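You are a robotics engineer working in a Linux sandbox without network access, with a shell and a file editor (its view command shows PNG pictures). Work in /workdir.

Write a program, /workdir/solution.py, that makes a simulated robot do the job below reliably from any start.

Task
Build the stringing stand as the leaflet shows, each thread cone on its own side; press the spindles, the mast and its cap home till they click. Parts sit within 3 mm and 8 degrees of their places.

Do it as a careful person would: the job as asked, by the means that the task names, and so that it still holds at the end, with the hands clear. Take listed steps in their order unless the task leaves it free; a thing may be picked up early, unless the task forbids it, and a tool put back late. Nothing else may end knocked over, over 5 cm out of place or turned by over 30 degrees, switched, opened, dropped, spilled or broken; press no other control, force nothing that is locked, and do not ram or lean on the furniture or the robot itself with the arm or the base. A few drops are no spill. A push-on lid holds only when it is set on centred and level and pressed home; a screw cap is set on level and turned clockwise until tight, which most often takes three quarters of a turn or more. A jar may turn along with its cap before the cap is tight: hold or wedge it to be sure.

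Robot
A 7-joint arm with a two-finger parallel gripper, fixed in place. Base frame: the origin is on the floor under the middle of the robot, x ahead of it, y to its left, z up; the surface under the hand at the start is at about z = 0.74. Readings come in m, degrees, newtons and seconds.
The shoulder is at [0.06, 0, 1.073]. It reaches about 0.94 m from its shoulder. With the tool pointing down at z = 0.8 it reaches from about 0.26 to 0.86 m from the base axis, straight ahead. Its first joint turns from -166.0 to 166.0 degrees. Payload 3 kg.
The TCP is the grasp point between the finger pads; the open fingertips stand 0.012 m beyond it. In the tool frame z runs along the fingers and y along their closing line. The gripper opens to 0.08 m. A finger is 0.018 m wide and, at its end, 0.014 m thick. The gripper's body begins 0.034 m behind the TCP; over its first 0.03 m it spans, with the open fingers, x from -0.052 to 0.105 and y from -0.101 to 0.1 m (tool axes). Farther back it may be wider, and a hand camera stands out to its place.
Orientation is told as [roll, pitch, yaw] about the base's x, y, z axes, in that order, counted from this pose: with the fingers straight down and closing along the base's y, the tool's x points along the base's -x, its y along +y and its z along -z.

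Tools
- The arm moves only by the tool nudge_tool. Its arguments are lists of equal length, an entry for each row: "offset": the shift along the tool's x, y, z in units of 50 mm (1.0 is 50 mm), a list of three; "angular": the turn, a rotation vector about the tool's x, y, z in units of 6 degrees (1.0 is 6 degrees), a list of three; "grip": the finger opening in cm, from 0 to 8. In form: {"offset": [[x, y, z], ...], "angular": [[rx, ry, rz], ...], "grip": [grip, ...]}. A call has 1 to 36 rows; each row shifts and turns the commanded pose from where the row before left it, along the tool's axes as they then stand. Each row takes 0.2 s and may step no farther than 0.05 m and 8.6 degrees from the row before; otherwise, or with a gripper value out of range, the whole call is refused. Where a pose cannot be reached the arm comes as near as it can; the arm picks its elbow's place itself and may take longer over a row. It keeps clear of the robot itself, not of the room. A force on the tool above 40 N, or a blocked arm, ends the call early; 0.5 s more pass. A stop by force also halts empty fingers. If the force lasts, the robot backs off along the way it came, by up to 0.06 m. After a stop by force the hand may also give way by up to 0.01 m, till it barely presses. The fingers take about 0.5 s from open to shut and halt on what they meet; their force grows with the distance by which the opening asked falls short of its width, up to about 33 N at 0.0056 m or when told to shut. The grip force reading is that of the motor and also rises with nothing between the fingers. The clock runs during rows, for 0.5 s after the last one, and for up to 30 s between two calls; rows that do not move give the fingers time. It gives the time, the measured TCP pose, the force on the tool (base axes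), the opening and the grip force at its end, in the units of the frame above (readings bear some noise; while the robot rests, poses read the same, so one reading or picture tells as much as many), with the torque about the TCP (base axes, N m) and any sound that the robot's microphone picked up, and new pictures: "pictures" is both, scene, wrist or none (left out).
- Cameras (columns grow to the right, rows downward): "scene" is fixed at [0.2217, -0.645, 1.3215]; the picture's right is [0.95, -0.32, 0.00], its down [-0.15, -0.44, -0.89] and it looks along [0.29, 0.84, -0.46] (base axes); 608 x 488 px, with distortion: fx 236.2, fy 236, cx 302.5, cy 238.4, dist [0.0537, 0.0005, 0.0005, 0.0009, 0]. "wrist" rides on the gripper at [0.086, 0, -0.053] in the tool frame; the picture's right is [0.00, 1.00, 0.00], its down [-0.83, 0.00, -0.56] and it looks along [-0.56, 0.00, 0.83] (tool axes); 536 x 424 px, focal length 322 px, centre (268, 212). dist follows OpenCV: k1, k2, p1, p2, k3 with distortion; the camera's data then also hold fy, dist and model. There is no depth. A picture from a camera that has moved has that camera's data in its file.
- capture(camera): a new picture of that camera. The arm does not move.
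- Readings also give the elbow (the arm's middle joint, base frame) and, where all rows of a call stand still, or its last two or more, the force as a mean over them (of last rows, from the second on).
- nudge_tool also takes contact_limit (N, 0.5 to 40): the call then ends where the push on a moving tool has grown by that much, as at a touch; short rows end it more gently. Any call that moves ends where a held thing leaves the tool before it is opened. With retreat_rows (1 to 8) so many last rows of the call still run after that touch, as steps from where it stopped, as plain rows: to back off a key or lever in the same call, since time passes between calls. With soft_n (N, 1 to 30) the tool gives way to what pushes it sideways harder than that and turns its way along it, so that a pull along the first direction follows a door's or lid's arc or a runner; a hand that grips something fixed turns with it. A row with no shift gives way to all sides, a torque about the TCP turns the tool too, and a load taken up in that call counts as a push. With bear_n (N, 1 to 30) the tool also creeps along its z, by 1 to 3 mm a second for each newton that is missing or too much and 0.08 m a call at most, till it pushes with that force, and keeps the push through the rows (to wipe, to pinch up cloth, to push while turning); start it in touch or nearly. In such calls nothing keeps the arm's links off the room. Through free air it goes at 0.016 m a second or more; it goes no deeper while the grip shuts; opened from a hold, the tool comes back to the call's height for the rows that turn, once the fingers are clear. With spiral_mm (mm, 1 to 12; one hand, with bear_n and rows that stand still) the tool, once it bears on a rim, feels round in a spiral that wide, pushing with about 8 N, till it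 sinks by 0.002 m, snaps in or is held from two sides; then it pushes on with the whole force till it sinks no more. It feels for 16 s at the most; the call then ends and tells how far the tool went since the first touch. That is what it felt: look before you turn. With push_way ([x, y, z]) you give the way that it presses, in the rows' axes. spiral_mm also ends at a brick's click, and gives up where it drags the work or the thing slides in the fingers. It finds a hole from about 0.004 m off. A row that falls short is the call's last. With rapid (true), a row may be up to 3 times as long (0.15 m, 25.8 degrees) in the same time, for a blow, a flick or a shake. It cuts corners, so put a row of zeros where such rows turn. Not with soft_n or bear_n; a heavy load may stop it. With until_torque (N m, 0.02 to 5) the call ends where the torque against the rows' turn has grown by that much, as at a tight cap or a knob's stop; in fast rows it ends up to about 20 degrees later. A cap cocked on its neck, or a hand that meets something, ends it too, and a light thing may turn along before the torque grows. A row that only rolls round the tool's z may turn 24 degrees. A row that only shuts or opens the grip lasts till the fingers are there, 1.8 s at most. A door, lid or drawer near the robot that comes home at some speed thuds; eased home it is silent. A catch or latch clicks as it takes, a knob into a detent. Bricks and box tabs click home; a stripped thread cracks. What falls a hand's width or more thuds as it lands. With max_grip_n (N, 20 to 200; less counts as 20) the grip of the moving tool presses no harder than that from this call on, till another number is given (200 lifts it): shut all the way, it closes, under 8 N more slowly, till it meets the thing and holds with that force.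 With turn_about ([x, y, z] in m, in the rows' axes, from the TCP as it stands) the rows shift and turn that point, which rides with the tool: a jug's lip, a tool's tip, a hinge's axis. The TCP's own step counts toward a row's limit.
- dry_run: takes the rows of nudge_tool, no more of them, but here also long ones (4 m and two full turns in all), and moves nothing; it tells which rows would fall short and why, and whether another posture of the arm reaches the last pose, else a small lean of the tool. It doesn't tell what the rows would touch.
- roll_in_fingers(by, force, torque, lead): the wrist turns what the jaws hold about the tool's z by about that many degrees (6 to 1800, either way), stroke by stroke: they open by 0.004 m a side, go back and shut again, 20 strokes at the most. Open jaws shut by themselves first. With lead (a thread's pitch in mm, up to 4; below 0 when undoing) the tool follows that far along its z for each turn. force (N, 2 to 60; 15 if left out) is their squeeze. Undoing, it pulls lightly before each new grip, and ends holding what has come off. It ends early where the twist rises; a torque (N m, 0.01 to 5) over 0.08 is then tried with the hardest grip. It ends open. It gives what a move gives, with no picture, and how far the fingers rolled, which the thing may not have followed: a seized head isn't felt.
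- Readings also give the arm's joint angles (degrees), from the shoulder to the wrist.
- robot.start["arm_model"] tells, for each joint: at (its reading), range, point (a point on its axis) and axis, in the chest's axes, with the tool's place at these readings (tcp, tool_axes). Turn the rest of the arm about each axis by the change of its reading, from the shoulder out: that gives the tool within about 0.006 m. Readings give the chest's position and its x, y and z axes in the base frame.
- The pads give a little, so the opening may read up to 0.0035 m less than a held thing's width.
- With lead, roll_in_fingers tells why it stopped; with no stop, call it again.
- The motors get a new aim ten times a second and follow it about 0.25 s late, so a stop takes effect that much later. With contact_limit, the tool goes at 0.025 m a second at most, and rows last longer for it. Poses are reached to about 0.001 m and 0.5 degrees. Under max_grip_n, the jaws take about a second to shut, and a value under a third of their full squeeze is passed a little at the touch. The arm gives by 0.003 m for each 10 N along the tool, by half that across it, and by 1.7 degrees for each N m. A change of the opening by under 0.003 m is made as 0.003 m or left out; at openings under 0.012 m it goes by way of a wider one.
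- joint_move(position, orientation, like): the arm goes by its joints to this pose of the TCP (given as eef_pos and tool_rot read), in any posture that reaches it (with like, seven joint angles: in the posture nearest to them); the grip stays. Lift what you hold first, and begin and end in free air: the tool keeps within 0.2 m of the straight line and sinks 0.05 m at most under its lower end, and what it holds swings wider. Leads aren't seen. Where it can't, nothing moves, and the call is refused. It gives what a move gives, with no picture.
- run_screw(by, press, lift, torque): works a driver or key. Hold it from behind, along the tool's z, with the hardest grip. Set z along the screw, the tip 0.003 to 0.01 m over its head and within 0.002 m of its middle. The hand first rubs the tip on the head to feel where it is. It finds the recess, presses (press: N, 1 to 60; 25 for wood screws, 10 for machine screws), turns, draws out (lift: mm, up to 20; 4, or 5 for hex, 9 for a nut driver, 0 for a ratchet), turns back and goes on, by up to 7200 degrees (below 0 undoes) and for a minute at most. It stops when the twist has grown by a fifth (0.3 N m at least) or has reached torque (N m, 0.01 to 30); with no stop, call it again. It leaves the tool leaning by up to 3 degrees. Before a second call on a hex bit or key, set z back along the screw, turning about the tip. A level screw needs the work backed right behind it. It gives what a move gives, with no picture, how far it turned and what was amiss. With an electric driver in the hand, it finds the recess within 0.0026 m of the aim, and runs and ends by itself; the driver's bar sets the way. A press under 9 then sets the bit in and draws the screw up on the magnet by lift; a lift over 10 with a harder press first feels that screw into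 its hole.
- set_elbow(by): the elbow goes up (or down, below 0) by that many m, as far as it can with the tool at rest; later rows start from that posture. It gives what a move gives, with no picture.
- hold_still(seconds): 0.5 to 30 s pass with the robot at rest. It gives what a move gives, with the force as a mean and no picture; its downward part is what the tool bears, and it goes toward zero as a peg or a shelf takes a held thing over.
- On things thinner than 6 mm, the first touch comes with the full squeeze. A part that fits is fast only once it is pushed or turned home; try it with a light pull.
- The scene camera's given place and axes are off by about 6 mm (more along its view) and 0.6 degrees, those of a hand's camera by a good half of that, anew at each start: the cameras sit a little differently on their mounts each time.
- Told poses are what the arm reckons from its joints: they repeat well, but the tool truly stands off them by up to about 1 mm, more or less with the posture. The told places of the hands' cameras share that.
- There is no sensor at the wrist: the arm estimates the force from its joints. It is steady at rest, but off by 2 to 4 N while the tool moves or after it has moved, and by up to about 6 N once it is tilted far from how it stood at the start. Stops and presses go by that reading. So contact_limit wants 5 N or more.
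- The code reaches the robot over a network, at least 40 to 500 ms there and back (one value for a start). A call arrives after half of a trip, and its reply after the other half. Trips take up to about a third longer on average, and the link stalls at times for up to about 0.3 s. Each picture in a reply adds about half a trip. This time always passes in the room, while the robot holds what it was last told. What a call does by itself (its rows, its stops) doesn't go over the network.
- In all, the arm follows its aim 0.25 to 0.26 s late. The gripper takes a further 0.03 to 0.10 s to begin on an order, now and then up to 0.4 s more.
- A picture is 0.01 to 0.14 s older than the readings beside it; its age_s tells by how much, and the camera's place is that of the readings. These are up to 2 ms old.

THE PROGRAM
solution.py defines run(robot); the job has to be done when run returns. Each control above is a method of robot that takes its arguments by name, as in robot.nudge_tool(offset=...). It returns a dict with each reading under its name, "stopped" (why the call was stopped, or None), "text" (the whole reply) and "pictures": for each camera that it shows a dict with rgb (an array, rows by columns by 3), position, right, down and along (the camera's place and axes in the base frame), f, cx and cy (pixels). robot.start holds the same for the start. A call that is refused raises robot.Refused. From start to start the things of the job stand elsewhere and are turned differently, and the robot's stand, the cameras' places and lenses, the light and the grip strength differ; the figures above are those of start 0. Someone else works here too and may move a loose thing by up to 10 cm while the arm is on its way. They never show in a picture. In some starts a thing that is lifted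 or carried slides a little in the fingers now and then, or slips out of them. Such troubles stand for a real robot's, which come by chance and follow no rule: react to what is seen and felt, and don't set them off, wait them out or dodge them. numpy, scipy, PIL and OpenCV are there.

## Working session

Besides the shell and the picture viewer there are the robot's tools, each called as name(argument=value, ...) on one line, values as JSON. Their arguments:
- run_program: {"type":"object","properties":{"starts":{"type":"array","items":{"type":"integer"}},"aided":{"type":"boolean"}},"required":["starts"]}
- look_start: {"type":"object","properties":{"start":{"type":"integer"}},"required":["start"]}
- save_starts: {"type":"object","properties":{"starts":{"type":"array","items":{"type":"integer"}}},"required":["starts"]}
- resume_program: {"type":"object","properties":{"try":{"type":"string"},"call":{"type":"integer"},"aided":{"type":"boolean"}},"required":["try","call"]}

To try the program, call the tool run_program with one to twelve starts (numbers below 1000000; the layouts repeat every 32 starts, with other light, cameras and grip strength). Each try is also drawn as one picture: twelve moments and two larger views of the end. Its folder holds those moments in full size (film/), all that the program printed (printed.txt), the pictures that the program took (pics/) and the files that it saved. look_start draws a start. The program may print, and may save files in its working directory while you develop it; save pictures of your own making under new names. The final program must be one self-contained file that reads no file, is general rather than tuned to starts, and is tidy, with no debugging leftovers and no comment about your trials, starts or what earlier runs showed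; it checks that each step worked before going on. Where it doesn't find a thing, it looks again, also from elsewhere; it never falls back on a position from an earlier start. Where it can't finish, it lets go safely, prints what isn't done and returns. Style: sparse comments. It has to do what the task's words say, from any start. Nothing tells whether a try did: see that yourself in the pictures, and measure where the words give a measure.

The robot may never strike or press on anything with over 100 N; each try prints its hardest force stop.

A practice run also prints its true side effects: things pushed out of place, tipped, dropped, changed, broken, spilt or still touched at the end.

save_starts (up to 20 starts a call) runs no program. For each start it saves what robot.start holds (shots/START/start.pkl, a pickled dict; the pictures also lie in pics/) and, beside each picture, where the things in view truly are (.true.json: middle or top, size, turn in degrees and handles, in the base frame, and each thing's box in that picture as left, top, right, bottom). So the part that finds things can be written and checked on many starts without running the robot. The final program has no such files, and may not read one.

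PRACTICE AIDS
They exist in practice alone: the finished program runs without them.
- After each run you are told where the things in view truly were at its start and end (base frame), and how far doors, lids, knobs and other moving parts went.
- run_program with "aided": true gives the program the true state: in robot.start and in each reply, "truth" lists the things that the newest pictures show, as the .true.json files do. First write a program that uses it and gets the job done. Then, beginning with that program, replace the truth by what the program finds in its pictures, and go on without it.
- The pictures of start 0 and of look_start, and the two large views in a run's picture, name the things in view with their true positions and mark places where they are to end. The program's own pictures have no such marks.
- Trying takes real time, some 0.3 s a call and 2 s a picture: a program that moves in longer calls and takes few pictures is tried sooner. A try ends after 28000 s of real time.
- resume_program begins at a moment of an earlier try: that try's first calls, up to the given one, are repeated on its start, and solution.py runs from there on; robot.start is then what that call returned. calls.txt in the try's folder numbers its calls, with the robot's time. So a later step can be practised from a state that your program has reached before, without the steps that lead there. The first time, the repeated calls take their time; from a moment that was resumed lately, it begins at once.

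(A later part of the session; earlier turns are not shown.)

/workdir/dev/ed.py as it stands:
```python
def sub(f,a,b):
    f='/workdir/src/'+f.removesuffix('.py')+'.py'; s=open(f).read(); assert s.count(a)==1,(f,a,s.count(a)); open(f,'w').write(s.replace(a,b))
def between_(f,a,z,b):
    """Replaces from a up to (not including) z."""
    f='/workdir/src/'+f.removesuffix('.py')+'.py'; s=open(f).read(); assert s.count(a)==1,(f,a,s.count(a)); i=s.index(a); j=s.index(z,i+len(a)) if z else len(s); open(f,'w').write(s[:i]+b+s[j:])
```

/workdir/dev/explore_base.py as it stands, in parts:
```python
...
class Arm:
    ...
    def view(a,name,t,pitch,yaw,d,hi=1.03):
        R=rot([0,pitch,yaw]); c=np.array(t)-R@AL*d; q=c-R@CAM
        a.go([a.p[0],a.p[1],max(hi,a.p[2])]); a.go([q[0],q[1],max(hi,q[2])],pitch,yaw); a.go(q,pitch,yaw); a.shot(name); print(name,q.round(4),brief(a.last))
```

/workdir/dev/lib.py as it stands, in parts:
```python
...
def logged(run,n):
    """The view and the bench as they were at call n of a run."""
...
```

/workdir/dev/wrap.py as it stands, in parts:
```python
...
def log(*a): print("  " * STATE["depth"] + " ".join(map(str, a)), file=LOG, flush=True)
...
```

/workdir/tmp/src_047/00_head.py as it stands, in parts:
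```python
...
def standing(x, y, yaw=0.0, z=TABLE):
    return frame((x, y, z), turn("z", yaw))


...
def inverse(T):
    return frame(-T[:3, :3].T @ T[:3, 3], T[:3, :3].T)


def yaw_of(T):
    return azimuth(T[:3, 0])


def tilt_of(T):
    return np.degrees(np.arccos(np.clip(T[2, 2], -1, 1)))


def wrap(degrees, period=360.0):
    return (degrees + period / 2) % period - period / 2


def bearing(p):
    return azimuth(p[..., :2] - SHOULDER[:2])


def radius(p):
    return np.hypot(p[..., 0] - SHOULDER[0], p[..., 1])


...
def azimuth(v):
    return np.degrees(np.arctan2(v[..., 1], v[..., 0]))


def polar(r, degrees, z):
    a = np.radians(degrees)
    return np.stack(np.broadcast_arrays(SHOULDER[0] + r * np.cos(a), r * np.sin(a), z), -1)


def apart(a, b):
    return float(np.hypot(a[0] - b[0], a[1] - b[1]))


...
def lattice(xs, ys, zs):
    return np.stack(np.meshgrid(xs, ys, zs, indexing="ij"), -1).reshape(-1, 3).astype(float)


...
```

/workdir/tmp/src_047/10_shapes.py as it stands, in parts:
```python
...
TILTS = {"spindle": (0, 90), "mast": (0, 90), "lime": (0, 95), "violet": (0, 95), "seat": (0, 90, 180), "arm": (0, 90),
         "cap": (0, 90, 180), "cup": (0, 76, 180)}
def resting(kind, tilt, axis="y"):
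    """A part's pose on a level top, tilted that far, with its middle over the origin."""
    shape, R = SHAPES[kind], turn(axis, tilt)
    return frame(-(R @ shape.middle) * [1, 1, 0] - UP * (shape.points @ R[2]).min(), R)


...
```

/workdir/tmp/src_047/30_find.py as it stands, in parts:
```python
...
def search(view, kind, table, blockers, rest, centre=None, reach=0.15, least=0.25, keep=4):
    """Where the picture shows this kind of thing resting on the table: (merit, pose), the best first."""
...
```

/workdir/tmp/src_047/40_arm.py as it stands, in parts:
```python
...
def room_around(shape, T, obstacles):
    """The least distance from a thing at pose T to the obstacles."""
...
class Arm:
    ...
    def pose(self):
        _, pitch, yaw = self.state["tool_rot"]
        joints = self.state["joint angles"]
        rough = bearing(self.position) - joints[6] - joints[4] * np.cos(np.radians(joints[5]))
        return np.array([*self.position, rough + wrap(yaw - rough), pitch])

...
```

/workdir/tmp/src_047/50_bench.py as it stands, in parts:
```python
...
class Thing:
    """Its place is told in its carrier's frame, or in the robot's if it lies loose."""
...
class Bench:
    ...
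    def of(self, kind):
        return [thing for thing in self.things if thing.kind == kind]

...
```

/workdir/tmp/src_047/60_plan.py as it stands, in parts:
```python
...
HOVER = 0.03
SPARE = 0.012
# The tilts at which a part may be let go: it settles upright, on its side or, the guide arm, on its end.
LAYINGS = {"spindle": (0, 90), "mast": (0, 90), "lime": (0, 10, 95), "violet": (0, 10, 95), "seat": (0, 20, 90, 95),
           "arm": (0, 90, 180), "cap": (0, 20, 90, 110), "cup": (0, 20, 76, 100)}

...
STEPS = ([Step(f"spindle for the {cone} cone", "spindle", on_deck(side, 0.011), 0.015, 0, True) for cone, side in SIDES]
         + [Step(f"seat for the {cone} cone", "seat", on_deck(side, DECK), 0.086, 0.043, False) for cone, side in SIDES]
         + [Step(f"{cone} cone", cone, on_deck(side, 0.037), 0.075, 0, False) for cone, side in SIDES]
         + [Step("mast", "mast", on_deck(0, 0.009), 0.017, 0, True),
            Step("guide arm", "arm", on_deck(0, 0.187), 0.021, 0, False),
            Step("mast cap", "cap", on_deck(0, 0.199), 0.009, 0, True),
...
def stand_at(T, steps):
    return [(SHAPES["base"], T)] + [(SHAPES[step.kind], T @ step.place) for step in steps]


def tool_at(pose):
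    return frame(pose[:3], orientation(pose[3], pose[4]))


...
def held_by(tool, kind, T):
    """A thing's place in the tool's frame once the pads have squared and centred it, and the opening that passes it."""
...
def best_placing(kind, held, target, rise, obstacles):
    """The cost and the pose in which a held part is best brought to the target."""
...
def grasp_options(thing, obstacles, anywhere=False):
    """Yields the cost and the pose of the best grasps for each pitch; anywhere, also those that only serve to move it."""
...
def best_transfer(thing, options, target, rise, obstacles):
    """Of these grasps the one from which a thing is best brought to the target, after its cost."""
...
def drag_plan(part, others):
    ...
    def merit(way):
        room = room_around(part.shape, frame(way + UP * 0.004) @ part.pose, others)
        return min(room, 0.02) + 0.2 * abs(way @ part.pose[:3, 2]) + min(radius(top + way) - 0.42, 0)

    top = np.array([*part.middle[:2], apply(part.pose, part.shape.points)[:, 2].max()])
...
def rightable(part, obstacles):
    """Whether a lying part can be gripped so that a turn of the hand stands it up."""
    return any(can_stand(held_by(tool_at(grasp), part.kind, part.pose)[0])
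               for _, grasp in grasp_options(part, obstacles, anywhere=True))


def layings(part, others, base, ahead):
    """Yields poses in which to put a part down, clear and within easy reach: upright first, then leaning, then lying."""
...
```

```bash
cd /workdir && cat dev/lib.py dev/t_flip.py dev/wrap.py dev/ed.py; ls runs | tail -12; ls runs/047_start155 | head
```

```text
import pickle,sys,glob,time
for f in sorted(glob.glob('/workdir/src/*.py')): exec(compile(open(f).read(),f,'exec'))
def survey(s):
    d=pickle.load(open(sorted(glob.glob(f'/workdir/runs/*_start{s}/survey.pkl'))[-1],'rb'))
    return [View(x['pic'],x['tool'],x['opening'],np.zeros(6)) for x in d['shots']],d['truth']
NAMES={'stringing stand base':'base','cone seat':'seat','lime thread cone':'lime','violet thread cone':'violet','thread guide arm':'arm','small bead cup':'cup','cone spindle':'spindle','square mast':'mast','mast cap':'cap','spindle block':'block','stringing stand leaflet':'leaflet'}
def true_things(truth):
    return [(NAMES[t['name']],standing(*t['centre'][:2],t['yaw'],t['foot_top_z'][0])@frame((0,-.0965*('leaflet' in t['name']),0))) for t in truth if t['name'] in NAMES]
def draw(items,size=490):
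    ims=[]
    for view,shape,T,bl in items:
        P,n=outline(view,shape,T,bl); u=view.project(apply(T,P))
        if len(u)==0: u=view.project(apply(T,shape.points))
        lo,hi=u.min(0),u.max(0); c=(lo+hi)/2; k=min(8,size/((hi-lo).max()+16))
        Mx=np.array([[k,0,size/2-k*c[0]],[0,k,size/2-k*c[1]]]); im=cv2.warpAffine((255*(view.rgb[:,:,::-1]/255)**.7).astype(np.uint8),Mx,(size,size),flags=cv2.INTER_CUBIC)
        for q in u@Mx[:,:2].T+Mx[:,2]: cv2.circle(im,(int(q[0]*16),int(q[1]*16)),14,(0,0,255),-1,cv2.LINE_AA,4)
        ims.append(im[::-1,::-1])
    return ims
def sheet(ims,out='/workdir/tmp/a.png',cols=4):
    ims=list(ims); cols=min(cols,len(ims))
    while len(ims)%cols: ims.append(ims[0]*0)
    cv2.imwrite(out,np.vstack([np.hstack(ims[i:i+cols]) for i in range(0,len(ims),cols)]))
class FakeArm:
    pass
def logged(run,n):
    """The view and the bench as they were at call n of a run."""
    d=pickle.load(open(glob.glob(f'/workdir/runs/{run}*/v{n}.pkl')[0] if '/' not in run else f'{run}/v{n}.pkl','rb'))
    R=d['told'][:3,:3]
    v=View(dict(rgb=d['rgb'],right=R[:,0],down=R[:,1],along=R[:,2],position=d['told'][:3,3],f=d['f'],cx=d['centre'][0]+.5,cy=d['centre'][1]+.5),d['tool'],d['opening'],d['mount'])
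    a=FakeArm(); a.frame=a.tool=d['tool']; a.opening=d['opening']
    b=Bench(a); b.mount=d['mount']; b.table=d['table']
    b.things=[Thing(k,T) for k,T,c in d['things']]
    for t,(k,T,c) in zip(b.things,d['things']): t.carrier=None if c==-1 else a if c==-2 else b.things[c]
    if not b.missing(): b.fence()
    return v,b
def overlay(v,items,k=2,flip=True):
    im=cv2.resize((255*(v.rgb[:,:,::-1]/255)**.7).astype(np.uint8),None,fx=k,fy=k,interpolation=cv2.INTER_CUBIC)
    for shape,T in items:
        if shape is WALL: continue
        P,n=outline(v,shape,T,items,step=4)
        for q in (v.project(apply(T,P))+.5)*k-.5: cv2.circle(im,(int(q[0]*16),int(q[1]*16)),14,(0,0,255),-1,cv2.LINE_AA,4)
    return np.ascontiguousarray(im[::-1,::-1]) if flip else im
import json
def plain_view(f,mount=np.zeros(6),opening=0.08):
    """A view from a run's own picture and its .json (the tool is reckoned from the camera)."""
    j=json.load(open(f[:-3]+'json')); R=np.stack([j['right'],j['down'],j['along']],1)
    a=np.arctan2(.56,.83); C=frame(CAMERA,np.array([[0,1,0],[-np.cos(a),0,-np.sin(a)],[-np.sin(a),0,np.cos(a)]]).T)
    R=Rotation.from_matrix(R).as_matrix()
    return View(dict(j,rgb=cv2.imread(f)[:,:,::-1]),frame(j['position'],R)@inverse(C),opening,mount)
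def start_truth(s):
    out={}
    for n in ('scene','wrist'):
        for t in json.load(open(f'/workdir/shots/{s}/pics/000_{n}.true.json'))['things']: out[(t['name'],tuple(t['centre']))]=t
    return true_things(list(out.values()))
exec(open('/workdir/dev/lib.py').read())
def sh(T): return "[r%.2f b%.0f y%.0f t%.0f]"%(radius(T[:3,3]),bearing(T[:3,3]),wrap(yaw_of(T)-bearing(T[:3,3])),tilt_of(T))
rng=np.random.default_rng(int(sys.argv[1]))
import re
for run in sorted(glob.glob('/workdir/runs/039_start*')+glob.glob('/workdir/runs/030_start*'))[int(sys.argv[2])::2]:
    s=run[24:]; b=logged(run,int(re.search(r'fit_near view(\d+) arm',open(run+'/log.txt').read()).group(1)))[1]
    base=b.of('base')[0]; arm=b.of('arm')[0]
    b.things=[t for t in b.things if t.kind in('leaflet','base','block','arm','cap','cup')]+[Thing(st.kind,st.place,base) for st in STEPS[:7]]
    for _ in range(100):
        T=standing(*(arm.pose[:2,3]+rng.uniform(-.08,.08,2)),rng.uniform(0,360))@resting('arm',180,'x')
        if room_around(arm.shape,T,b.others(arm))>0.002: break
    arm.place=T; line=f'{s} {sh(T)}'; t0=time.time()
    for k in range(5):
        arm.fell=True
        others=b.others(arm); options=list(grasp_options(arm,others,anywhere=True)); done=False
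        for U in layings(arm,others,base,b.ahead) if options else ():
            cost,grasp=best_transfer(arm,options,U,2*HOVER,others)
            if cost<np.inf:
                held=held_by(tool_at(grasp),'arm',arm.pose)[0]; pose=best_placing('arm',held,U,2*HOVER,others)[1]
                line+=' g(y%.0f p%.0f o%.0f)->(y%.0f p%.0f) c%.0f %s'%(grasp[3]-bearing(grasp),grasp[4],1000*inverse(held)[0,3],pose[3]-bearing(pose),pose[4],cost,sh(U))
                arm.place=U; done=True; break
        if not done: line+=' STUCK'; break
        if tilt_of(arm.pose)<1: break
    print(line,'%.0fs'%(time.time()-t0),flush=True)


# ---- development tracing
import pickle, time, sys, traceback
np.set_printoptions(precision=4, suppress=True, linewidth=200)
LOG = open("log.txt", "w")
STATE = dict(n=0, job=None, depth=0, pics=0)
def log(*a): print("  " * STATE["depth"] + " ".join(map(str, a)), file=LOG, flush=True)
def short(x):
    if isinstance(x, Thing): return x.kind + short(x.pose)
    if isinstance(x, Step): return x.name
    if isinstance(x, View): return f"view{getattr(x, 'n', '')}"
    if isinstance(x, np.ndarray) and x.shape == (4, 4): return "[%.4f %.4f %.4f y%.1f t%.1f]" % (*x[:3, 3], yaw_of(x), tilt_of(x))
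    if isinstance(x, np.ndarray) and x.shape == (5,): return "(%.4f %.4f %.4f y%.1f p%.1f)" % tuple(x)
    if isinstance(x, (float, np.floating)): return "%.4g" % x
    if isinstance(x, (tuple, list)): return "(" + " ".join(map(short, x[:6])) + ")"
    if isinstance(x, Shape): return "."
    return str(x)[:60]
def trace(cls, name, enter=True):
    if not hasattr(cls, name): return
    f = getattr(cls, name)
    def g(self, *a, **k):
        head = name + " " + " ".join(short(x) for x in a if not (isinstance(x, list) and x and isinstance(x[0], tuple)))
        if enter:
            log(">", head); STATE["depth"] += 1
        try:
            r = f(self, *a, **k)
        except Trouble as e:
            if not getattr(e, "told", 0): log("!! Trouble", name, e); print(f"#{STATE['n']} {name}: {e}"); e.told = 1
            raise
        finally:
            if enter: STATE["depth"] -= 1
        if name == "check" and r is not False: pass
        elif not enter: log(head, "->", short(r), "s%.2f" % STATE.get("support", 0))
        elif r is not None: log("<", short(r))
        return r
    setattr(cls, name, g)
for n, v in list(vars(Job).items()):
    if callable(v) and not n.startswith("_") and n not in ("views_from", "steer"): trace(Job, n, n not in ("shows", "choose"))
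for n, v in list(vars(Bench).items()):
    if callable(v) and not n.startswith("_") and n not in ("of", "on", "others", "missing", "look", "judge", "colour", "agreement", "sightings"): trace(Bench, n, False)
_fe = fit_edges
def fit_edges(*a, **k):
    r = _fe(*a, **k); STATE["support"] = r[1]; return r
class Spy:
    def __init__(s, r): s.r, s.start, s.Refused = r, r.start, r.Refused
    def __getattr__(s, name):
        def g(**k):
            o = getattr(s.r, name)(**k); STATE["n"] += 1
            if name != "capture":
                heard = [l for l in o["text"].splitlines() if l.startswith("heard") or "out of reach" in l]
                log(f"#{STATE['n']} t{o['time_s']} x{len(k.get('grip', []))} {o['eef_pos']} {o['tool_rot']} F{o['ft_force']} w{o['gripper_width']} j3={o['joint angles'][2]} j5={o['joint angles'][4]}", str(o["stopped"] or "")[:90], *heard)
            return o
        return g
_look = Bench.look
def look(self):
    v = _look(self); v.n = STATE["n"]; STATE["pics"] += 1
    pickle.dump(dict(rgb=v.rgb.astype(np.uint8), told=v.told, f=v.f, centre=v.centre, tool=v.tool, opening=v.opening, mount=self.mount, table=self.table,
                     things=[(t.kind, t.place, -1 if t.carrier is None else -2 if t.carrier is self.arm else self.things.index(t.carrier)) for t in self.things]), open(f"v{v.n}.pkl", "wb"))
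    return v
Bench.look = look
_run = run
def run(robot):
    t0, c0 = time.time(), time.process_time()
    try:
        _run(Spy(robot))
    except Exception:
        log(traceback.format_exc()); print(traceback.format_exc().splitlines()[-1])
    print(f"{STATE['n']} calls {STATE['pics']} pics {time.time() - t0:.0f}s cpu {time.process_time() - c0:.0f}s")
def sub(f,a,b):
    f='/workdir/src/'+f.removesuffix('.py')+'.py'; s=open(f).read(); assert s.count(a)==1,(f,a,s.count(a)); open(f,'w').write(s.replace(a,b))
def between_(f,a,z,b):
    """Replaces from a up to (not including) z."""
    f='/workdir/src/'+f.removesuffix('.py')+'.py'; s=open(f).read(); assert s.count(a)==1,(f,a,s.count(a)); i=s.index(a); j=s.index(z,i+len(a)) if z else len(s); open(f,'w').write(s[:i]+b+s[j:])
046_start76
046_start84
046_start85
046_start9
047_start1056
047_start155
047_start16
047_start21
047_start30
047_start5
047_start76
047_start9
calls.txt
film
film.png
log.txt
pics
printed.txt
solution.py
v10.pkl
v1002.pkl
v1004.pkl
```

```bash
cd /workdir && cat > dev/t_cap.py <<'E'
exec(open('/workdir/dev/lib.py').read())
def sh(T): return "[r%.2f b%.0f y%.0f t%.0f]"%(radius(T[:3,3]),bearing(T[:3,3]),wrap(yaw_of(T)-bearing(T[:3,3])),tilt_of(T))
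v,b=logged('047_start155',449)
cap=b.of('cap')[0]; base=b.of('base')[0]
print(sh(cap.pose),cap.pose[:3,3])
cap.fell=True
others=b.others(cap); options=list(grasp_options(cap,others,anywhere=True))
print(len(options))
for c,g in sorted(options,key=lambda o:o[0])[:12]: print('%.1f'%c,g.round(4),'rel yaw %.0f'%(g[3]-bearing(g)))
from collections import Counter
n=Counter(); t0=time.time()
for U in layings(cap,others,base,b.ahead):
    cost,grasp=best_transfer(cap,options,U,2*HOVER,others)
    n[(round(tilt_of(U)),cost<np.inf)]+=1
print(n,time.time()-t0)
E
OMP_NUM_THREADS=1 python3 dev/t_cap.py; grep -n "cap" runs/047_start155/log.txt | sed -n 1,60p | cut -c1-190
```

```text
[r0.81 b-41 y-141 t180] [ 0.67174927 -0.53410579  0.75706513]
122
1.0 [  0.6717  -0.5341   0.7545 108.8765  20.    ] rel yaw 150
1.0 [ 0.6717 -0.5341  0.7549 96.8765 25.    ] rel yaw 138
1.1 [ 0.6717 -0.5341  0.7545 96.8765 20.    ] rel yaw 138
1.1 [  0.6717  -0.5341   0.7549 102.8765  25.    ] rel yaw 144
1.2 [ 0.6717 -0.5341  0.7551 90.8765 30.    ] rel yaw 132
1.2 [  0.6717  -0.5341   0.754  114.8765  15.    ] rel yaw 156
1.4 [  0.6717  -0.5341   0.7551 102.8765  30.    ] rel yaw 144
1.6 [ 0.6717 -0.5341  0.754  96.8765 15.    ] rel yaw 138
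1.7 [ 0.6717 -0.5341  0.7552 90.8765 35.    ] rel yaw 132
2.0 [  0.6717  -0.5341   0.754  -23.1235 -15.    ] rel yaw 18
2.0 [  0.6717  -0.5341   0.7552 102.8765  35.    ] rel yaw 144
2.3 [  0.6717  -0.5341   0.7534 126.8765  10.    ] rel yaw 168
Counter({(20, False): 48, (0, False): 46, (90, False): 21}) 50.00016260147095
27:  locate (view4 view6 view8) cap -> [0.6472 -0.4808 0.7400 y-0.0 t0.0] s0.03
47:          riders cap[0.6472 -0.4808 0.7400 y-0.0 t0.0] -> () s0.63
112:          riders cap[0.6472 -0.4808 0.7400 y-0.0 t0.0] -> () s0.66
176:          riders cap[0.6472 -0.4808 0.7400 y-0.0 t0.0] -> () s0.65
233:          riders cap[0.6472 -0.4808 0.7400 y-0.0 t0.0] -> () s0.61
289:          riders cap[0.6472 -0.4808 0.7400 y-0.0 t0.0] -> () s0.64
343:          riders cap[0.6472 -0.4808 0.7400 y-0.0 t0.0] -> () s0.75
394:          riders cap[0.6472 -0.4808 0.7400 y-0.0 t0.0] -> () s0.55
460:            riders cap[0.6472 -0.4808 0.7400 y-0.0 t0.0] -> () s0.46
513:            riders cap[0.6464 -0.4805 0.7400 y0.0 t0.0] -> () s0.58
566:            riders cap[0.6464 -0.4805 0.7400 y0.0 t0.0] -> () s0.56
618:            riders cap[0.6464 -0.4805 0.7400 y0.0 t0.0] -> () s0.57
670:            riders cap[0.6464 -0.4805 0.7400 y0.0 t0.0] -> () s0.56
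727:            riders cap[0.6464 -0.4805 0.7400 y0.0 t0.0] -> () s0.57
779:            riders cap[0.6464 -0.4805 0.7400 y0.0 t0.0] -> () s0.57
832:          riders cap[0.6464 -0.4805 0.7400 y0.0 t0.0] -> () s0.56
872:> carry_out mast cap
873:  > mount mast cap
874:    > fetch mast cap
875:      > make_room mast cap
876:      choose mast cap -> (cap[0.6464 -0.4805 0.7400 y0.0 t0.0] (0.6464 -0.4805 0.7568 y-9.3 p5.0)) s0.59
877:      > review cap[0.6464 -0.4805 0.7400 y0.0 t0.0]
880:        > glance view418 cap[0.6464 -0.4805 0.7400 y0.0 t0.0]
885:        riders cap[0.6464 -0.4805 0.7400 y0.0 t0.0] -> () s0.63
886:        riders cap[0.6478 -0.4808 0.7400 y0.0 t0.0] -> () s0.65
887:        locate (view418) cap [ 0.6478 -0.4808  0.7493] () -> [0.6478 -0.4808 0.7400 y0.0 t0.0] s0.65
888:        find_again view418 cap[0.6478 -0.4808 0.7400 y0.0 t0.0] -> True s0.65
889:      choose mast cap -> (cap[0.6478 -0.4808 0.7400 y0.0 t0.0] (0.6478 -0.4808 0.7580 y92.7 p15.0)) s0.65
890:      > pick cap[0.6478 -0.4808 0.7400 y0.0 t0.0] (0.6478 -0.4808 0.7580 y92.7 p15.0)
891:        > take_hold cap[0.6478 -0.4808 0.7400 y0.0 t0.0] (0.6478 -0.4808 0.7580 y92.7 p15.0)
895:          fit_near view421 cap[0.6478 -0.4808 0.7400 y0.0 t0.0] -> (0.5384 [0.6472 -0.4813 0.7400 y0.0 t0.0]) s0.54
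900:    < cap[0.6466 -0.4809 0.7694 y-0.1 t0.2]
901:    > line_up cap[0.6466 -0.4809 0.7694 y-0.1 t0.2] mast cap
905:  > recover it slipped in the fingers mast cap
907:  > mount mast cap
908:    > fetch mast cap
909:      > make_room mast cap
910:      choose mast cap -> (cap[0.6785 -0.5019 0.7400 y-0.2 t0.0] (0.6785 -0.5019 0.7585 y92.9 p20.0)) s0.54
911:      > review cap[0.6785 -0.5019 0.7400 y-0.2 t0.0]
912:        > retrace cap[0.6785 -0.5019 0.7400 y-0.2 t0.0]
919:          > glance view429 cap[0.6785 -0.5019 0.7400 y-0.2 t0.0]
924:          find_fallen (view429 view431 view433) cap[0.6785 -0.5019 0.7400 y-0.2 t0.0] ([0.6711 -0.5343 0.7586 y-180.0 t180.0] [0.6720 -0.5349 0.7400 y-0.0 t0.0] [0.6744 -0.5402 0.7520 y1
934:          find_fallen (view436 view439 view442 view429 view431 view433) cap[0.6716 -0.5347 0.7560 y-179.9 t177.2] ([0.6716 -0.5347 0.7560 y-179.9 t177.2] [0.6709 -0.5351 0.7406 y-42.3 t2
935:          tell_ends (view436 view439 view442) (view429 view431 view433) cap[0.6716 -0.5347 0.7560 y-179.9 t177.2] -> True s0.37
937:      choose mast cap -> (cap[0.6717 -0.5341 0.7571 y177.9 t180.0] None) s0.37
938:      > relay cap[0.6717 -0.5341 0.7571 y177.9 t180.0]
940:      > unblock cap[0.6717 -0.5341 0.7571 y177.9 t180.0]
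942:      > drag cap[0.6717 -0.5341 0.7571 y177.9 t180.0]
950:      choose mast cap -> (cap[0.6717 -0.5341 0.7571 y177.9 t180.0] None) s0.37
951:      > review cap[0.6717 -0.5341 0.7571 y177.9 t180.0]
952:        > retrace cap[0.6717 -0.5341 0.7571 y177.9 t180.0]
959:          > glance view449 cap[0.6717 -0.5341 0.7571 y177.9 t180.0]
964:          find_fallen (view449 view451 view453) cap[0.6717 -0.5341 0.7571 y177.9 t180.0] ([0.6994 -0.5350 0.7586 y-180.0 t180.0] [0.6993 -0.5342 0.7440 y-0.0 t0.0] [0.7054 -0.5392 0.7520
974:          find_fallen (view456 view459 view462 view449 view451 view453) cap[0.7001 -0.5350 0.7567 y179.2 t178.1] ([0.7001 -0.5350 0.7567 y179.2 t178.1] [0.6995 -0.5352 0.7404 y-41.6 t1.9
975:          tell_ends (view456 view459 view462) (view449 view451 view453) cap[0.7001 -0.5350 0.7567 y179.2 t178.1] -> True s0.36
977:      choose mast cap -> (cap[0.7005 -0.5350 0.7573 y178.9 t180.0] None) s0.36
978:      > relay cap[0.7005 -0.5350 0.7573 y178.9 t180.0]
980:      > unblock cap[0.7005 -0.5350 0.7573 y178.9 t180.0]
982:      > drag cap[0.7005 -0.5350 0.7573 y178.9 t180.0]
990:      choose mast cap -> (cap[0.7005 -0.5350 0.7573 y178.9 t180.0] None) s0.36
```

```bash
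cd /workdir && cat > dev/t_cap.py <<'E'
exec(open('/workdir/dev/lib.py').read())
def sh(T): return "[r%.2f b%.0f y%.0f t%.0f]"%(radius(T[:3,3]),bearing(T[:3,3]),wrap(yaw_of(T)-bearing(T[:3,3])),tilt_of(T))
v,b=logged('047_start155',449)
cap=b.of('cap')[0]; base=b.of('base')[0]
print(sh(cap.pose),cap.pose[:3,3])
cap.fell=True
others=b.others(cap); options=list(grasp_options(cap,others,anywhere=True))
for c,g in sorted(options,key=lambda o:(o[1][4],o[0])): 
    if g[4]<-20 or g[4]>35: print('%.1f'%c,g.round(4),'rel yaw %.0f'%(g[3]-bearing(g)))
for tilt in (90,110):
  for way in (180,135,90,0):
    U=standing(*polar(0.52,-20,0)[:2],-20+way)@resting('cap',tilt)
    line=f'{tilt} {way} rightable {rightable(Thing("cap",U),b.walls)}'
    for c,g in options:
        held=held_by(tool_at(g),'cap',cap.pose)[0]
        cost,pose=best_placing('cap',held,U,2*HOVER,b.walls)
        if cost<np.inf: line+=' | g p%.0f z%.4f -> y%.0f p%.0f c%.0f'%(g[4],g[2],pose[3]+20,pose[4],cost)
    print(line[:400])
E
OMP_NUM_THREADS=1 python3 dev/t_cap.py; grep -l "cap\[.*t1[78][0-9]" runs/*/log.txt | head -30
```

```text
[r0.81 b-41 y-141 t180] [ 0.67174927 -0.53410579  0.75706513]
31.2 [  0.6717  -0.5341   0.7652  -5.1235 -35.    ] rel yaw 36
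31.4 [  0.6717  -0.5341   0.7652 -89.1235 -35.    ] rel yaw -48
11.4 [  0.6717  -0.5341   0.7551  -5.1235 -30.    ] rel yaw 36
11.6 [  0.6717  -0.5341   0.7551 -89.1235 -30.    ] rel yaw -48
12.6 [  0.6717  -0.5341   0.7566  -5.1235 -30.    ] rel yaw 36
12.8 [  0.6717  -0.5341   0.7566 -89.1235 -30.    ] rel yaw -48
18.4 [  0.6717  -0.5341   0.7611  -5.1235 -30.    ] rel yaw 36
18.6 [  0.6717  -0.5341   0.7611 -89.1235 -30.    ] rel yaw -48
25.0 [  0.6717  -0.5341   0.7651  -5.1235 -30.    ] rel yaw 36
25.2 [  0.6717  -0.5341   0.7651 -89.1235 -30.    ] rel yaw -48
4.5 [  0.6717  -0.5341   0.7549  -5.1235 -25.    ] rel yaw 36
4.9 [  0.6717  -0.5341   0.7549 -89.1235 -25.    ] rel yaw -48
7.1 [  0.6717  -0.5341   0.7564  -5.1235 -25.    ] rel yaw 36
7.5 [  0.6717  -0.5341   0.7564 -89.1235 -25.    ] rel yaw -48
15.4 [  0.6717  -0.5341   0.7609  -5.1235 -25.    ] rel yaw 36
15.8 [  0.6717  -0.5341   0.7609 -89.1235 -25.    ] rel yaw -48
23.1 [  0.6717  -0.5341   0.7649  -5.1235 -25.    ] rel yaw 36
23.4 [  0.6717  -0.5341   0.7649 -89.1235 -25.    ] rel yaw -48
2.6 [ 0.6717 -0.5341  0.7553 84.8765 40.    ] rel yaw 126
3.0 [  0.6717  -0.5341   0.7553 102.8765  40.    ] rel yaw 144
5.4 [ 0.6717 -0.5341  0.7568 84.8765 40.    ] rel yaw 126
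5.8 [  0.6717  -0.5341   0.7568 102.8765  40.    ] rel yaw 144
14.0 [ 0.6717 -0.5341  0.7613 84.8765 40.    ] rel yaw 126
14.4 [  0.6717  -0.5341   0.7613 102.8765  40.    ] rel yaw 144
21.8 [ 0.6717 -0.5341  0.7653 84.8765 40.    ] rel yaw 126
22.2 [  0.6717  -0.5341   0.7653 102.8765  40.    ] rel yaw 144
4.7 [ 0.6717 -0.5341  0.7552 90.8765 45.    ] rel yaw 132
5.3 [  0.6717  -0.5341   0.7552 102.8765  45.    ] rel yaw 144
7.2 [ 0.6717 -0.5341  0.7567 84.8765 45.    ] rel yaw 126
7.8 [  0.6717  -0.5341   0.7567 102.8765  45.    ] rel yaw 144
15.2 [ 0.6717 -0.5341  0.7612 84.8765 45.    ] rel yaw 126
15.8 [  0.6717  -0.5341   0.7612 102.8765  45.    ] rel yaw 144
22.7 [ 0.6717 -0.5341  0.7652 84.8765 45.    ] rel yaw 126
23.3 [  0.6717  -0.5341   0.7652 102.8765  45.    ] rel yaw 144
9.9 [ 0.6717 -0.5341  0.755  90.8765 50.    ] rel yaw 132
11.1 [  0.6717  -0.5341   0.755  102.8765  50.    ] rel yaw 144
11.4 [ 0.6717 -0.5341  0.7565 84.8765 50.    ] rel yaw 126
12.7 [  0.6717  -0.5341   0.7565 102.8765  50.    ] rel yaw 144
17.7 [ 0.6717 -0.5341  0.761  84.8765 50.    ] rel yaw 126
18.9 [   0.6717   -0.5341    0.761  -155.1235   50.    ] rel yaw -114
24.4 [ 0.6717 -0.5341  0.765  84.8765 50.    ] rel yaw 126
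25.5 [   0.6717   -0.5341    0.765  -155.1235   50.    ] rel yaw -114
23.5 [ 0.6717 -0.5341  0.7606 84.8765 55.    ] rel yaw 126
23.7 [   0.6717   -0.5341    0.7606 -155.1235   55.    ] rel yaw -114
28.1 [ 0.6717 -0.5341  0.7646 84.8765 55.    ] rel yaw 126
28.4 [   0.6717   -0.5341    0.7646 -155.1235   55.    ] rel yaw -114
90 180 rightable False
90 135 rightable False
90 90 rightable True
90 0 rightable True
110 180 rightable False | g p40 z0.7553 -> y180 p-30 c11 | g p40 z0.7553 -> y180 p-30 c11 | g p40 z0.7568 -> y180 p-30 c11 | g p40 z0.7568 -> y180 p-30 c11 | g p40 z0.7613 -> y180 p-30 c9 | g p40 z0.7613 -> y180 p-30 c9 | g p40 z0.7653 -> y180 p-30 c8 | g p40 z0.7653 -> y180 p-30 c8 | g p-15 z0.7640 -> y-0 p55 c11 | g p-15 z0.7640 -> y-0 p55 c11 | g p45 z0.7552 -> y180 p-25 c5 | g p45 z0.7552 -> y
110 135 rightable False | g p40 z0.7553 -> y135 p-30 c11 | g p40 z0.7553 -> y135 p-30 c11 | g p40 z0.7568 -> y135 p-30 c10 | g p40 z0.7568 -> y135 p-30 c10 | g p40 z0.7613 -> y135 p-30 c9 | g p40 z0.7613 -> y135 p-30 c9 | g p40 z0.7653 -> y135 p-30 c8 | g p40 z0.7653 -> y135 p-30 c8 | g p-15 z0.7640 -> y-45 p55 c11 | g p-15 z0.7640 -> y-45 p55 c11 | g p45 z0.7552 -> y135 p-25 c5 | g p45 z0.7552 ->
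110 90 rightable False | g p40 z0.7553 -> y90 p-30 c10 | g p40 z0.7553 -> y90 p-30 c10 | g p40 z0.7568 -> y90 p-30 c10 | g p40 z0.7568 -> y90 p-30 c10 | g p40 z0.7613 -> y90 p-30 c8 | g p40 z0.7613 -> y90 p-30 c8 | g p40 z0.7653 -> y90 p-30 c7 | g p40 z0.7653 -> y90 p-30 c7 | g p-15 z0.7640 -> y-90 p55 c11 | g p-15 z0.7640 -> y-90 p55 c11 | g p45 z0.7552 -> y90 p-25 c4 | g p45 z0.7552 -> y90 p-25 
110 0 rightable False | g p45 z0.7552 -> y0 p-25 c9 | g p45 z0.7552 -> y0 p-25 c9 | g p45 z0.7567 -> y0 p-25 c9 | g p45 z0.7567 -> y0 p-25 c9 | g p45 z0.7612 -> y0 p-25 c9 | g p45 z0.7612 -> y0 p-25 c9 | g p45 z0.7652 -> y0 p-25 c9 | g p45 z0.7652 -> y0 p-25 c9 | g p50 z0.7550 -> y0 p-20 c5 | g p50 z0.7550 -> y0 p-20 c5 | g p50 z0.7565 -> y0 p-20 c5 | g p50 z0.7565 -> y0 p-20 c5 | g p50 z0.7610 ->
runs/018_start15/log.txt
runs/018_start16/log.txt
runs/018_start9/log.txt
runs/024_start81/log.txt
runs/024_start83/log.txt
runs/025_start81/log.txt
runs/028_start82/log.txt
runs/028_start83/log.txt
runs/028_start87/log.txt
runs/028_start92/log.txt
runs/047_start155/log.txt
```

```bash
cd /workdir && for r in 028_start82 028_start83 028_start87 028_start92 025_start81 018_start9; do echo "== $r"; grep -n "put_down cap\|choose mast cap" runs/$r/log.txt | cut -c1-170 | sed 's/  */ /g' | head -14; tail -3 runs/$r/printed.txt; done; grep -n "def layings" -A16 runs/028_start82/solution.py
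```

```text
== 028_start82
704: choose mast cap -> (cap[0.3898 0.3653 0.7400 y-0.0 t0.0] (0.3898 0.3653 0.7585 y95.9 p20.0)) s0.74
717: choose mast cap -> (cap[0.3907 0.3650 0.7400 y0.0 t0.0] (0.3907 0.3650 0.7585 y101.8 p20.0)) s0.72
739: choose mast cap -> (cap[0.5057 0.3481 0.7400 y-36.9 t0.0] None) s0.59
766: choose mast cap -> (cap[0.4591 0.3610 0.7486 y1.0 t0.0] (0.4591 0.3610 0.7677 y174.1 p30.0)) s0.37
#312 mount: it slipped in the fingers
The stand is built.
375 calls 91 pics 1721s cpu 232s
== 028_start83
685: choose mast cap -> (cap[0.7986 0.2982 0.7400 y-0.0 t0.0] (0.7986 0.2982 0.7575 y202.0 p10.0)) s0.67
698: choose mast cap -> (cap[0.8001 0.2996 0.7400 y-0.0 t0.0] (0.8001 0.2996 0.7575 y202.0 p10.0)) s0.66
720: choose mast cap -> (cap[0.6269 0.3124 0.7400 y-95.5 t0.0] None) s0.50
747: choose mast cap -> (cap[0.6392 0.3156 0.7488 y0.0 t0.0] (0.6392 0.3156 0.7679 y-79.4 p30.0)) s0.30
#351 mount: it slipped in the fingers
The stand is built.
390 calls 99 pics 1720s cpu 237s
== 028_start87
862: choose mast cap -> (cap[0.8357 -0.3473 0.7400 y0.0 t0.0] (0.8357 -0.3473 0.7589 y161.9 p25.0)) s0.73
875: choose mast cap -> (cap[0.8356 -0.3471 0.7400 y0.0 t0.0] (0.8356 -0.3471 0.7589 y161.9 p25.0)) s0.61
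897: choose mast cap -> (cap[0.7420 -0.1373 0.7400 y-55.4 t0.0] (0.7420 -0.1373 0.7589 y-53.4 p25.0)) s0.46
924: choose mast cap -> (cap[0.7757 -0.1910 0.7417 y-3.6 t0.0] (0.7757 -0.1910 0.7591 y-8.9 p10.0)) s0.31
#458 take_hold: it is not where it was
The stand is built.
484 calls 117 pics 2990s cpu 554s
== 028_start92
841: choose mast cap -> (cap[0.7146 0.4608 0.7400 y0.0 t0.0] (0.7146 0.4608 0.7589 y197.1 p25.0)) s0.59
854: choose mast cap -> (cap[0.7150 0.4600 0.7400 y-0.0 t0.0] (0.7150 0.4600 0.7589 y197.1 p25.0)) s0.62
876: choose mast cap -> (cap[0.4608 0.2563 0.7400 y-86.7 t0.0] None) s0.48
903: choose mast cap -> (cap[0.5569 0.2574 0.7400 y0.5 t0.0] (0.5569 0.2574 0.7580 y3.4 p15.0)) s0.41
#358 mount: it slipped in the fingers
The stand is built.
422 calls 112 pics 1763s cpu 247s
== 025_start81
658: choose mast cap -> (cap[0.7428 -0.2052 0.7400 y-0.0 t0.0] (0.7428 -0.2052 0.7585 y25.3 p20.0)) s0.63
663: choose mast cap -> (cap[0.7431 -0.2049 0.7400 y-0.0 t0.0] (0.7431 -0.2049 0.7585 y25.3 p20.0)) s0.58
685: choose mast cap -> (cap[0.7009 -0.1527 0.7400 y25.7 t0.0] (0.7009 -0.1527 0.7589 y178.6 p-25.0)) s0.47
709: choose mast cap -> (cap[0.8015 -0.1474 0.7405 y2.5 t0.6] (0.8014 -0.1475 0.7574 y6.8 p5.0)) s0.31
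#359 mount: it slipped in the fingers
The stand is built.
422 calls 109 pics 1359s cpu 242s
== 018_start9
383: > choose mast cap
392: > choose mast cap
220 calls 49 pics 580s cpu 79s
1329:def layings(part, others, base, ahead):
1330-    """Yields poses in which to put a part down, clear and within easy reach: upright first, then leaning, then lying."""
1331-    obstacles = others + stand_at(base.pose, STEPS)
1332-    spots = lattice(np.arange(0.4, 0.67, 0.04), ahead + np.arange(-24, 25, 4), 0)
1333-    for tilt in LAYINGS[part.kind]:
1334-        for way in (180, 135, -135, 90, -90, 0) if tilt else (0,):
1335-            poses = [standing(*polar(*spot)[:2], spot[1] + way) @ resting(part.kind, tilt) for spot in spots]
1336-            rooms = [(room_around(part.shape, T, obstacles), T) for T in poses]
1337-            rooms.sort(key=lambda spot: apart(spot[1][:3, 3], part.middle) - 10 * min(spot[0], 0.11))
1338-            for room, T in rooms[:8 if tilt else None]:
1339-                if room > 0.02 and (tilt < 45 or rightable(Thing(part.kind, T), others)):
1340-                    yield T
1341-
1342-
1343-# ---------------------------------------------------------------- the job
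1344-
1345-CRUISE = 0.135
```

```bash
cd /workdir && python3 - <<'E'
exec(open('dev/ed.py').read())
sub('60_plan','''# The tilts at which a part may be let go: it settles upright, on its side or, the guide arm, on its end.
LAYINGS = {"spindle": (0, 90), "mast": (0, 90), "lime": (0, 10, 95), "violet": (0, 10, 95), "seat": (0, 20, 90, 95),
           "arm": (0, 90, 180), "cap": (0, 20, 90, 110), "cup": (0, 20, 76, 100)}''',
'''# The tilts at which a part may be let go, the best first; it settles in the nearest at which it can rest.
LAYINGS = {"spindle": (0, 90), "mast": (0, 90), "lime": (0, 10, 95), "violet": (0, 10, 95), "seat": (0, 20, 90, 95, 180),
           "arm": (0, 90, 180), "cap": (0, 20, 90, 110, 180), "cup": (0, 20, 76, 100, 180)}''')
between_('60_plan','def layings(',None,'''def layings(part, others, base, ahead):
    """Yields poses in which to put a part down, clear and within easy reach: upright first, then leaning, then lying."""
    kind, obstacles = part.kind, others + stand_at(base.pose, STEPS)
    for tilt in LAYINGS[kind]:
        laid, settled = resting(kind, tilt), resting(kind, min(TILTS[kind], key=lambda rest: abs(rest - tilt)))
        # An overturned part may just be brought nearer. The guide arm is stood on its end, turned round and laid face up.
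        serves = tilt < 45 or tilt_of(part.pose) > 135 and (tilt > 135 or kind == "arm")
        reach = (0.42, 0.55) if (kind, tilt) == ("arm", 90) else (0.4, 0.67)
        spots = lattice(np.arange(*reach, 0.04), ahead + np.arange(-24, 25, 4), 0)
        for way in (180, 135, -135, 90, -90, 0) if tilt else (0,):
            places = [standing(*polar(*spot)[:2], spot[1] + way) for spot in spots]
            rooms = [(room_around(part.shape, T @ laid, obstacles), T) for T in places]
            rooms.sort(key=lambda spot: apart(spot[1][:3, 3], part.middle) - 10 * min(spot[0], 0.11))
            for room, T in rooms[:8 if tilt else None]:
                if room > 0.02 and (serves or rightable(Thing(kind, T @ settled), others)):
                    yield T @ laid
''')
sub('60_plan','''        return min(room, 0.02) + 0.2 * abs(way @ part.pose[:3, 2]) + min(radius(top + way) - 0.42, 0)
''','''        astray = max(0.42 - radius(top + way), 0.3 * (radius(top + way) - 0.62), 0)
        return min(room, 0.02) + 0.2 * abs(way @ part.pose[:3, 2]) - astray
''')
E
cat > dev/t_chain.py <<'E'
exec(open('/workdir/dev/lib.py').read())
def sh(T): return "[r%.2f b%.0f y%.0f t%.0f]"%(radius(T[:3,3]),bearing(T[:3,3]),wrap(azimuth(T[:3,2])-bearing(T[:3,3])),tilt_of(T))
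rng=np.random.default_rng(int(sys.argv[1])); kinds=sys.argv[3].split(','); tilts=[int(t) for t in sys.argv[4].split(',')]
import re
runs=sorted(glob.glob('/workdir/runs/039_start*')+glob.glob('/workdir/runs/030_start*'))[int(sys.argv[2])::2]
for i,run in enumerate(runs):
  for kind in kinds:
    s=run[24:]; b=logged(run,int(re.search(r'fit_near view(\d+) spindle',open(run+'/log.txt').read()).group(1)))[1]
    base=b.of('base')[0]; part=b.of(kind)[0]
    idx=[st.kind for st in STEPS].index(kind); done_kinds={st.kind for st in STEPS[:idx]}
    b.things=[t for t in b.things if t.kind not in done_kinds]+[Thing(st.kind,st.place,base) for st in STEPS[:idx]]
    tilt=tilts[i%len(tilts)]; tilt=min(TILTS[kind],key=lambda r:abs(r-tilt))
    for _ in range(100):
        f=rng.uniform(0,.8); p=part.pose[:2,3]*(1-f)+f*base.pose[:2,3]
        T=standing(*(p+rng.uniform(-.08,.08,2)),rng.uniform(0,360))@resting(kind,tilt)
        if room_around(part.shape,T,b.others(part))>0.002: break
    part.place=T; line=f'{s} {kind} {sh(T)}'; t0=time.time()
    for k in range(5):
        part.fell=True
        others=b.others(part); options=list(grasp_options(part,others,anywhere=True)); done=False
        for U in layings(part,others,base,b.ahead) if options else ():
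            cost,grasp=best_transfer(part,options,U,2*HOVER,others)
            if cost<np.inf:
                held=held_by(tool_at(grasp),kind,part.pose)[0]; pose=best_placing(kind,held,U,2*HOVER,others)[1]
                line+=' g(y%.0f p%.0f)->(y%.0f p%.0f) c%.0f %s'%(grasp[3]-bearing(grasp),grasp[4],pose[3]-bearing(pose),pose[4],cost,sh(U))
                t=round(tilt_of(U)); part.place=U@inverse(resting(kind,t))@resting(kind,min(TILTS[kind],key=lambda r:abs(r-t))); done=True; break
        if not done: line+=f' STUCK ({len(options)} options)'; break
        if tilt_of(part.pose)<1: break
    print(line,'%.0fs'%(time.time()-t0),flush=True)
E
export OMP_NUM_THREADS=1; (timeout 560 python3 dev/t_chain.py 1 0 cap 180 > tmp/c0.txt 2>&1 &) ; timeout 560 python3 dev/t_chain.py 2 1 cup,seat 180 > tmp/c1.txt 2>&1; cat tmp/c0.txt tmp/c1.txt
```

```text
40 cap [r0.51 b55 y92 t180] g(y18 p45)->(y135 p-25) c8 [r0.57 b52 y136 t110] g(y-46 p-20)->(y0 p50) c7 [r0.56 b53 y-180 t20] 152s
42 cap [r0.64 b-58 y-139 t180] g(y60 p45)->(y135 p-25) c8 [r0.65 b-55 y136 t110] g(y128 p40)->(y180 p-30) c22 [r0.64 b-54 y-180 t20] 193s
44 cap [r0.61 b-5 y99 t180] g(y48 p45)->(y180 p-25) c8 [r0.61 b15 y-180 t110] g(y6 p-35)->(y59 p55) c48 [r0.60 b15 y-15 t0] 49s
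46 cap [r0.49 b47 y-24 t180] g(y78 p45)->(y135 p-25) c8 [r0.57 b57 y136 t110] g(y-46 p-20)->(y0 p50) c7 [r0.56 b58 y-180 t20] 163s
41 cup [r0.51 b38 y-5 t180] g(y84 p-25)->(y-0 p55) c8 [r0.53 b31 y180 t100] g(y-0 p-20)->(y18 p56) c11 [r0.52 b31 y-31 t0] 54s
41 seat [r0.60 b7 y13 t180] g(y-78 p15)->(y12 p15) c5 [r0.48 b19 y180 t180] g(y126 p-30)->(y45 p60) c18 [r0.49 b20 y-136 t90] g(y45 p-25)->(y-0 p45) c6 [r0.48 b19 y-180 t20] 94s
43 cup [r0.45 b15 y39 t180] g(y-30 p-25)->(y-0 p55) c9 [r0.41 b25 y180 t100] g(y6 p-20)->(y30 p56) c15 [r0.40 b25 y-25 t0] 52s
43 seat [r0.59 b20 y-152 t180] g(y-30 p-30)->(y-45 p60) c20 [r0.61 b24 y136 t90] g(y-45 p-25)->(y0 p45) c7 [r0.60 b25 y-180 t20] 35s
45 cup [r0.68 b29 y-109 t180] g(y78 p50)->(y180 p-30) c12 [r0.65 b18 y-180 t100] g(y0 p-25)->(y66 p51) c8 [r0.64 b18 y-18 t0] 53s
45 seat [r0.72 b2 y-113 t180] g(y-30 p-30)->(y-45 p60) c20 [r0.61 b13 y136 t90] g(y-45 p-30)->(y0 p40) c12 [r0.64 b14 y-180 t20] 56s
47 cup [r0.56 b43 y-85 t180] g(y84 p50)->(y180 p-30) c12 [r0.57 b53 y-180 t100] g(y0 p-25)->(y30 p51) c10 [r0.56 b53 y-53 t0] 31s
47 seat [r0.65 b58 y107 t180] g(y114 p-30)->(y-45 p60) c19 [r0.61 b60 y136 t90] g(y-45 p-25)->(y0 p45) c6 [r0.60 b61 y-180 t20] 54s
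49 cup [r0.53 b-33 y103 t180] g(y-36 p-25)->(y0 p55) c10 [r0.57 b-29 y-180 t100] g(y0 p-25)->(y30 p51) c10 [r0.56 b-29 y29 t0] 65s
49 seat [r0.68 b-40 y-158 t180] g(y-42 p-30)->(y-45 p60) c28 [r0.57 b-30 y136 t90] g(y-45 p-25)->(y0 p45) c11 [r0.60 b-33 y-180 t20] 54s
```

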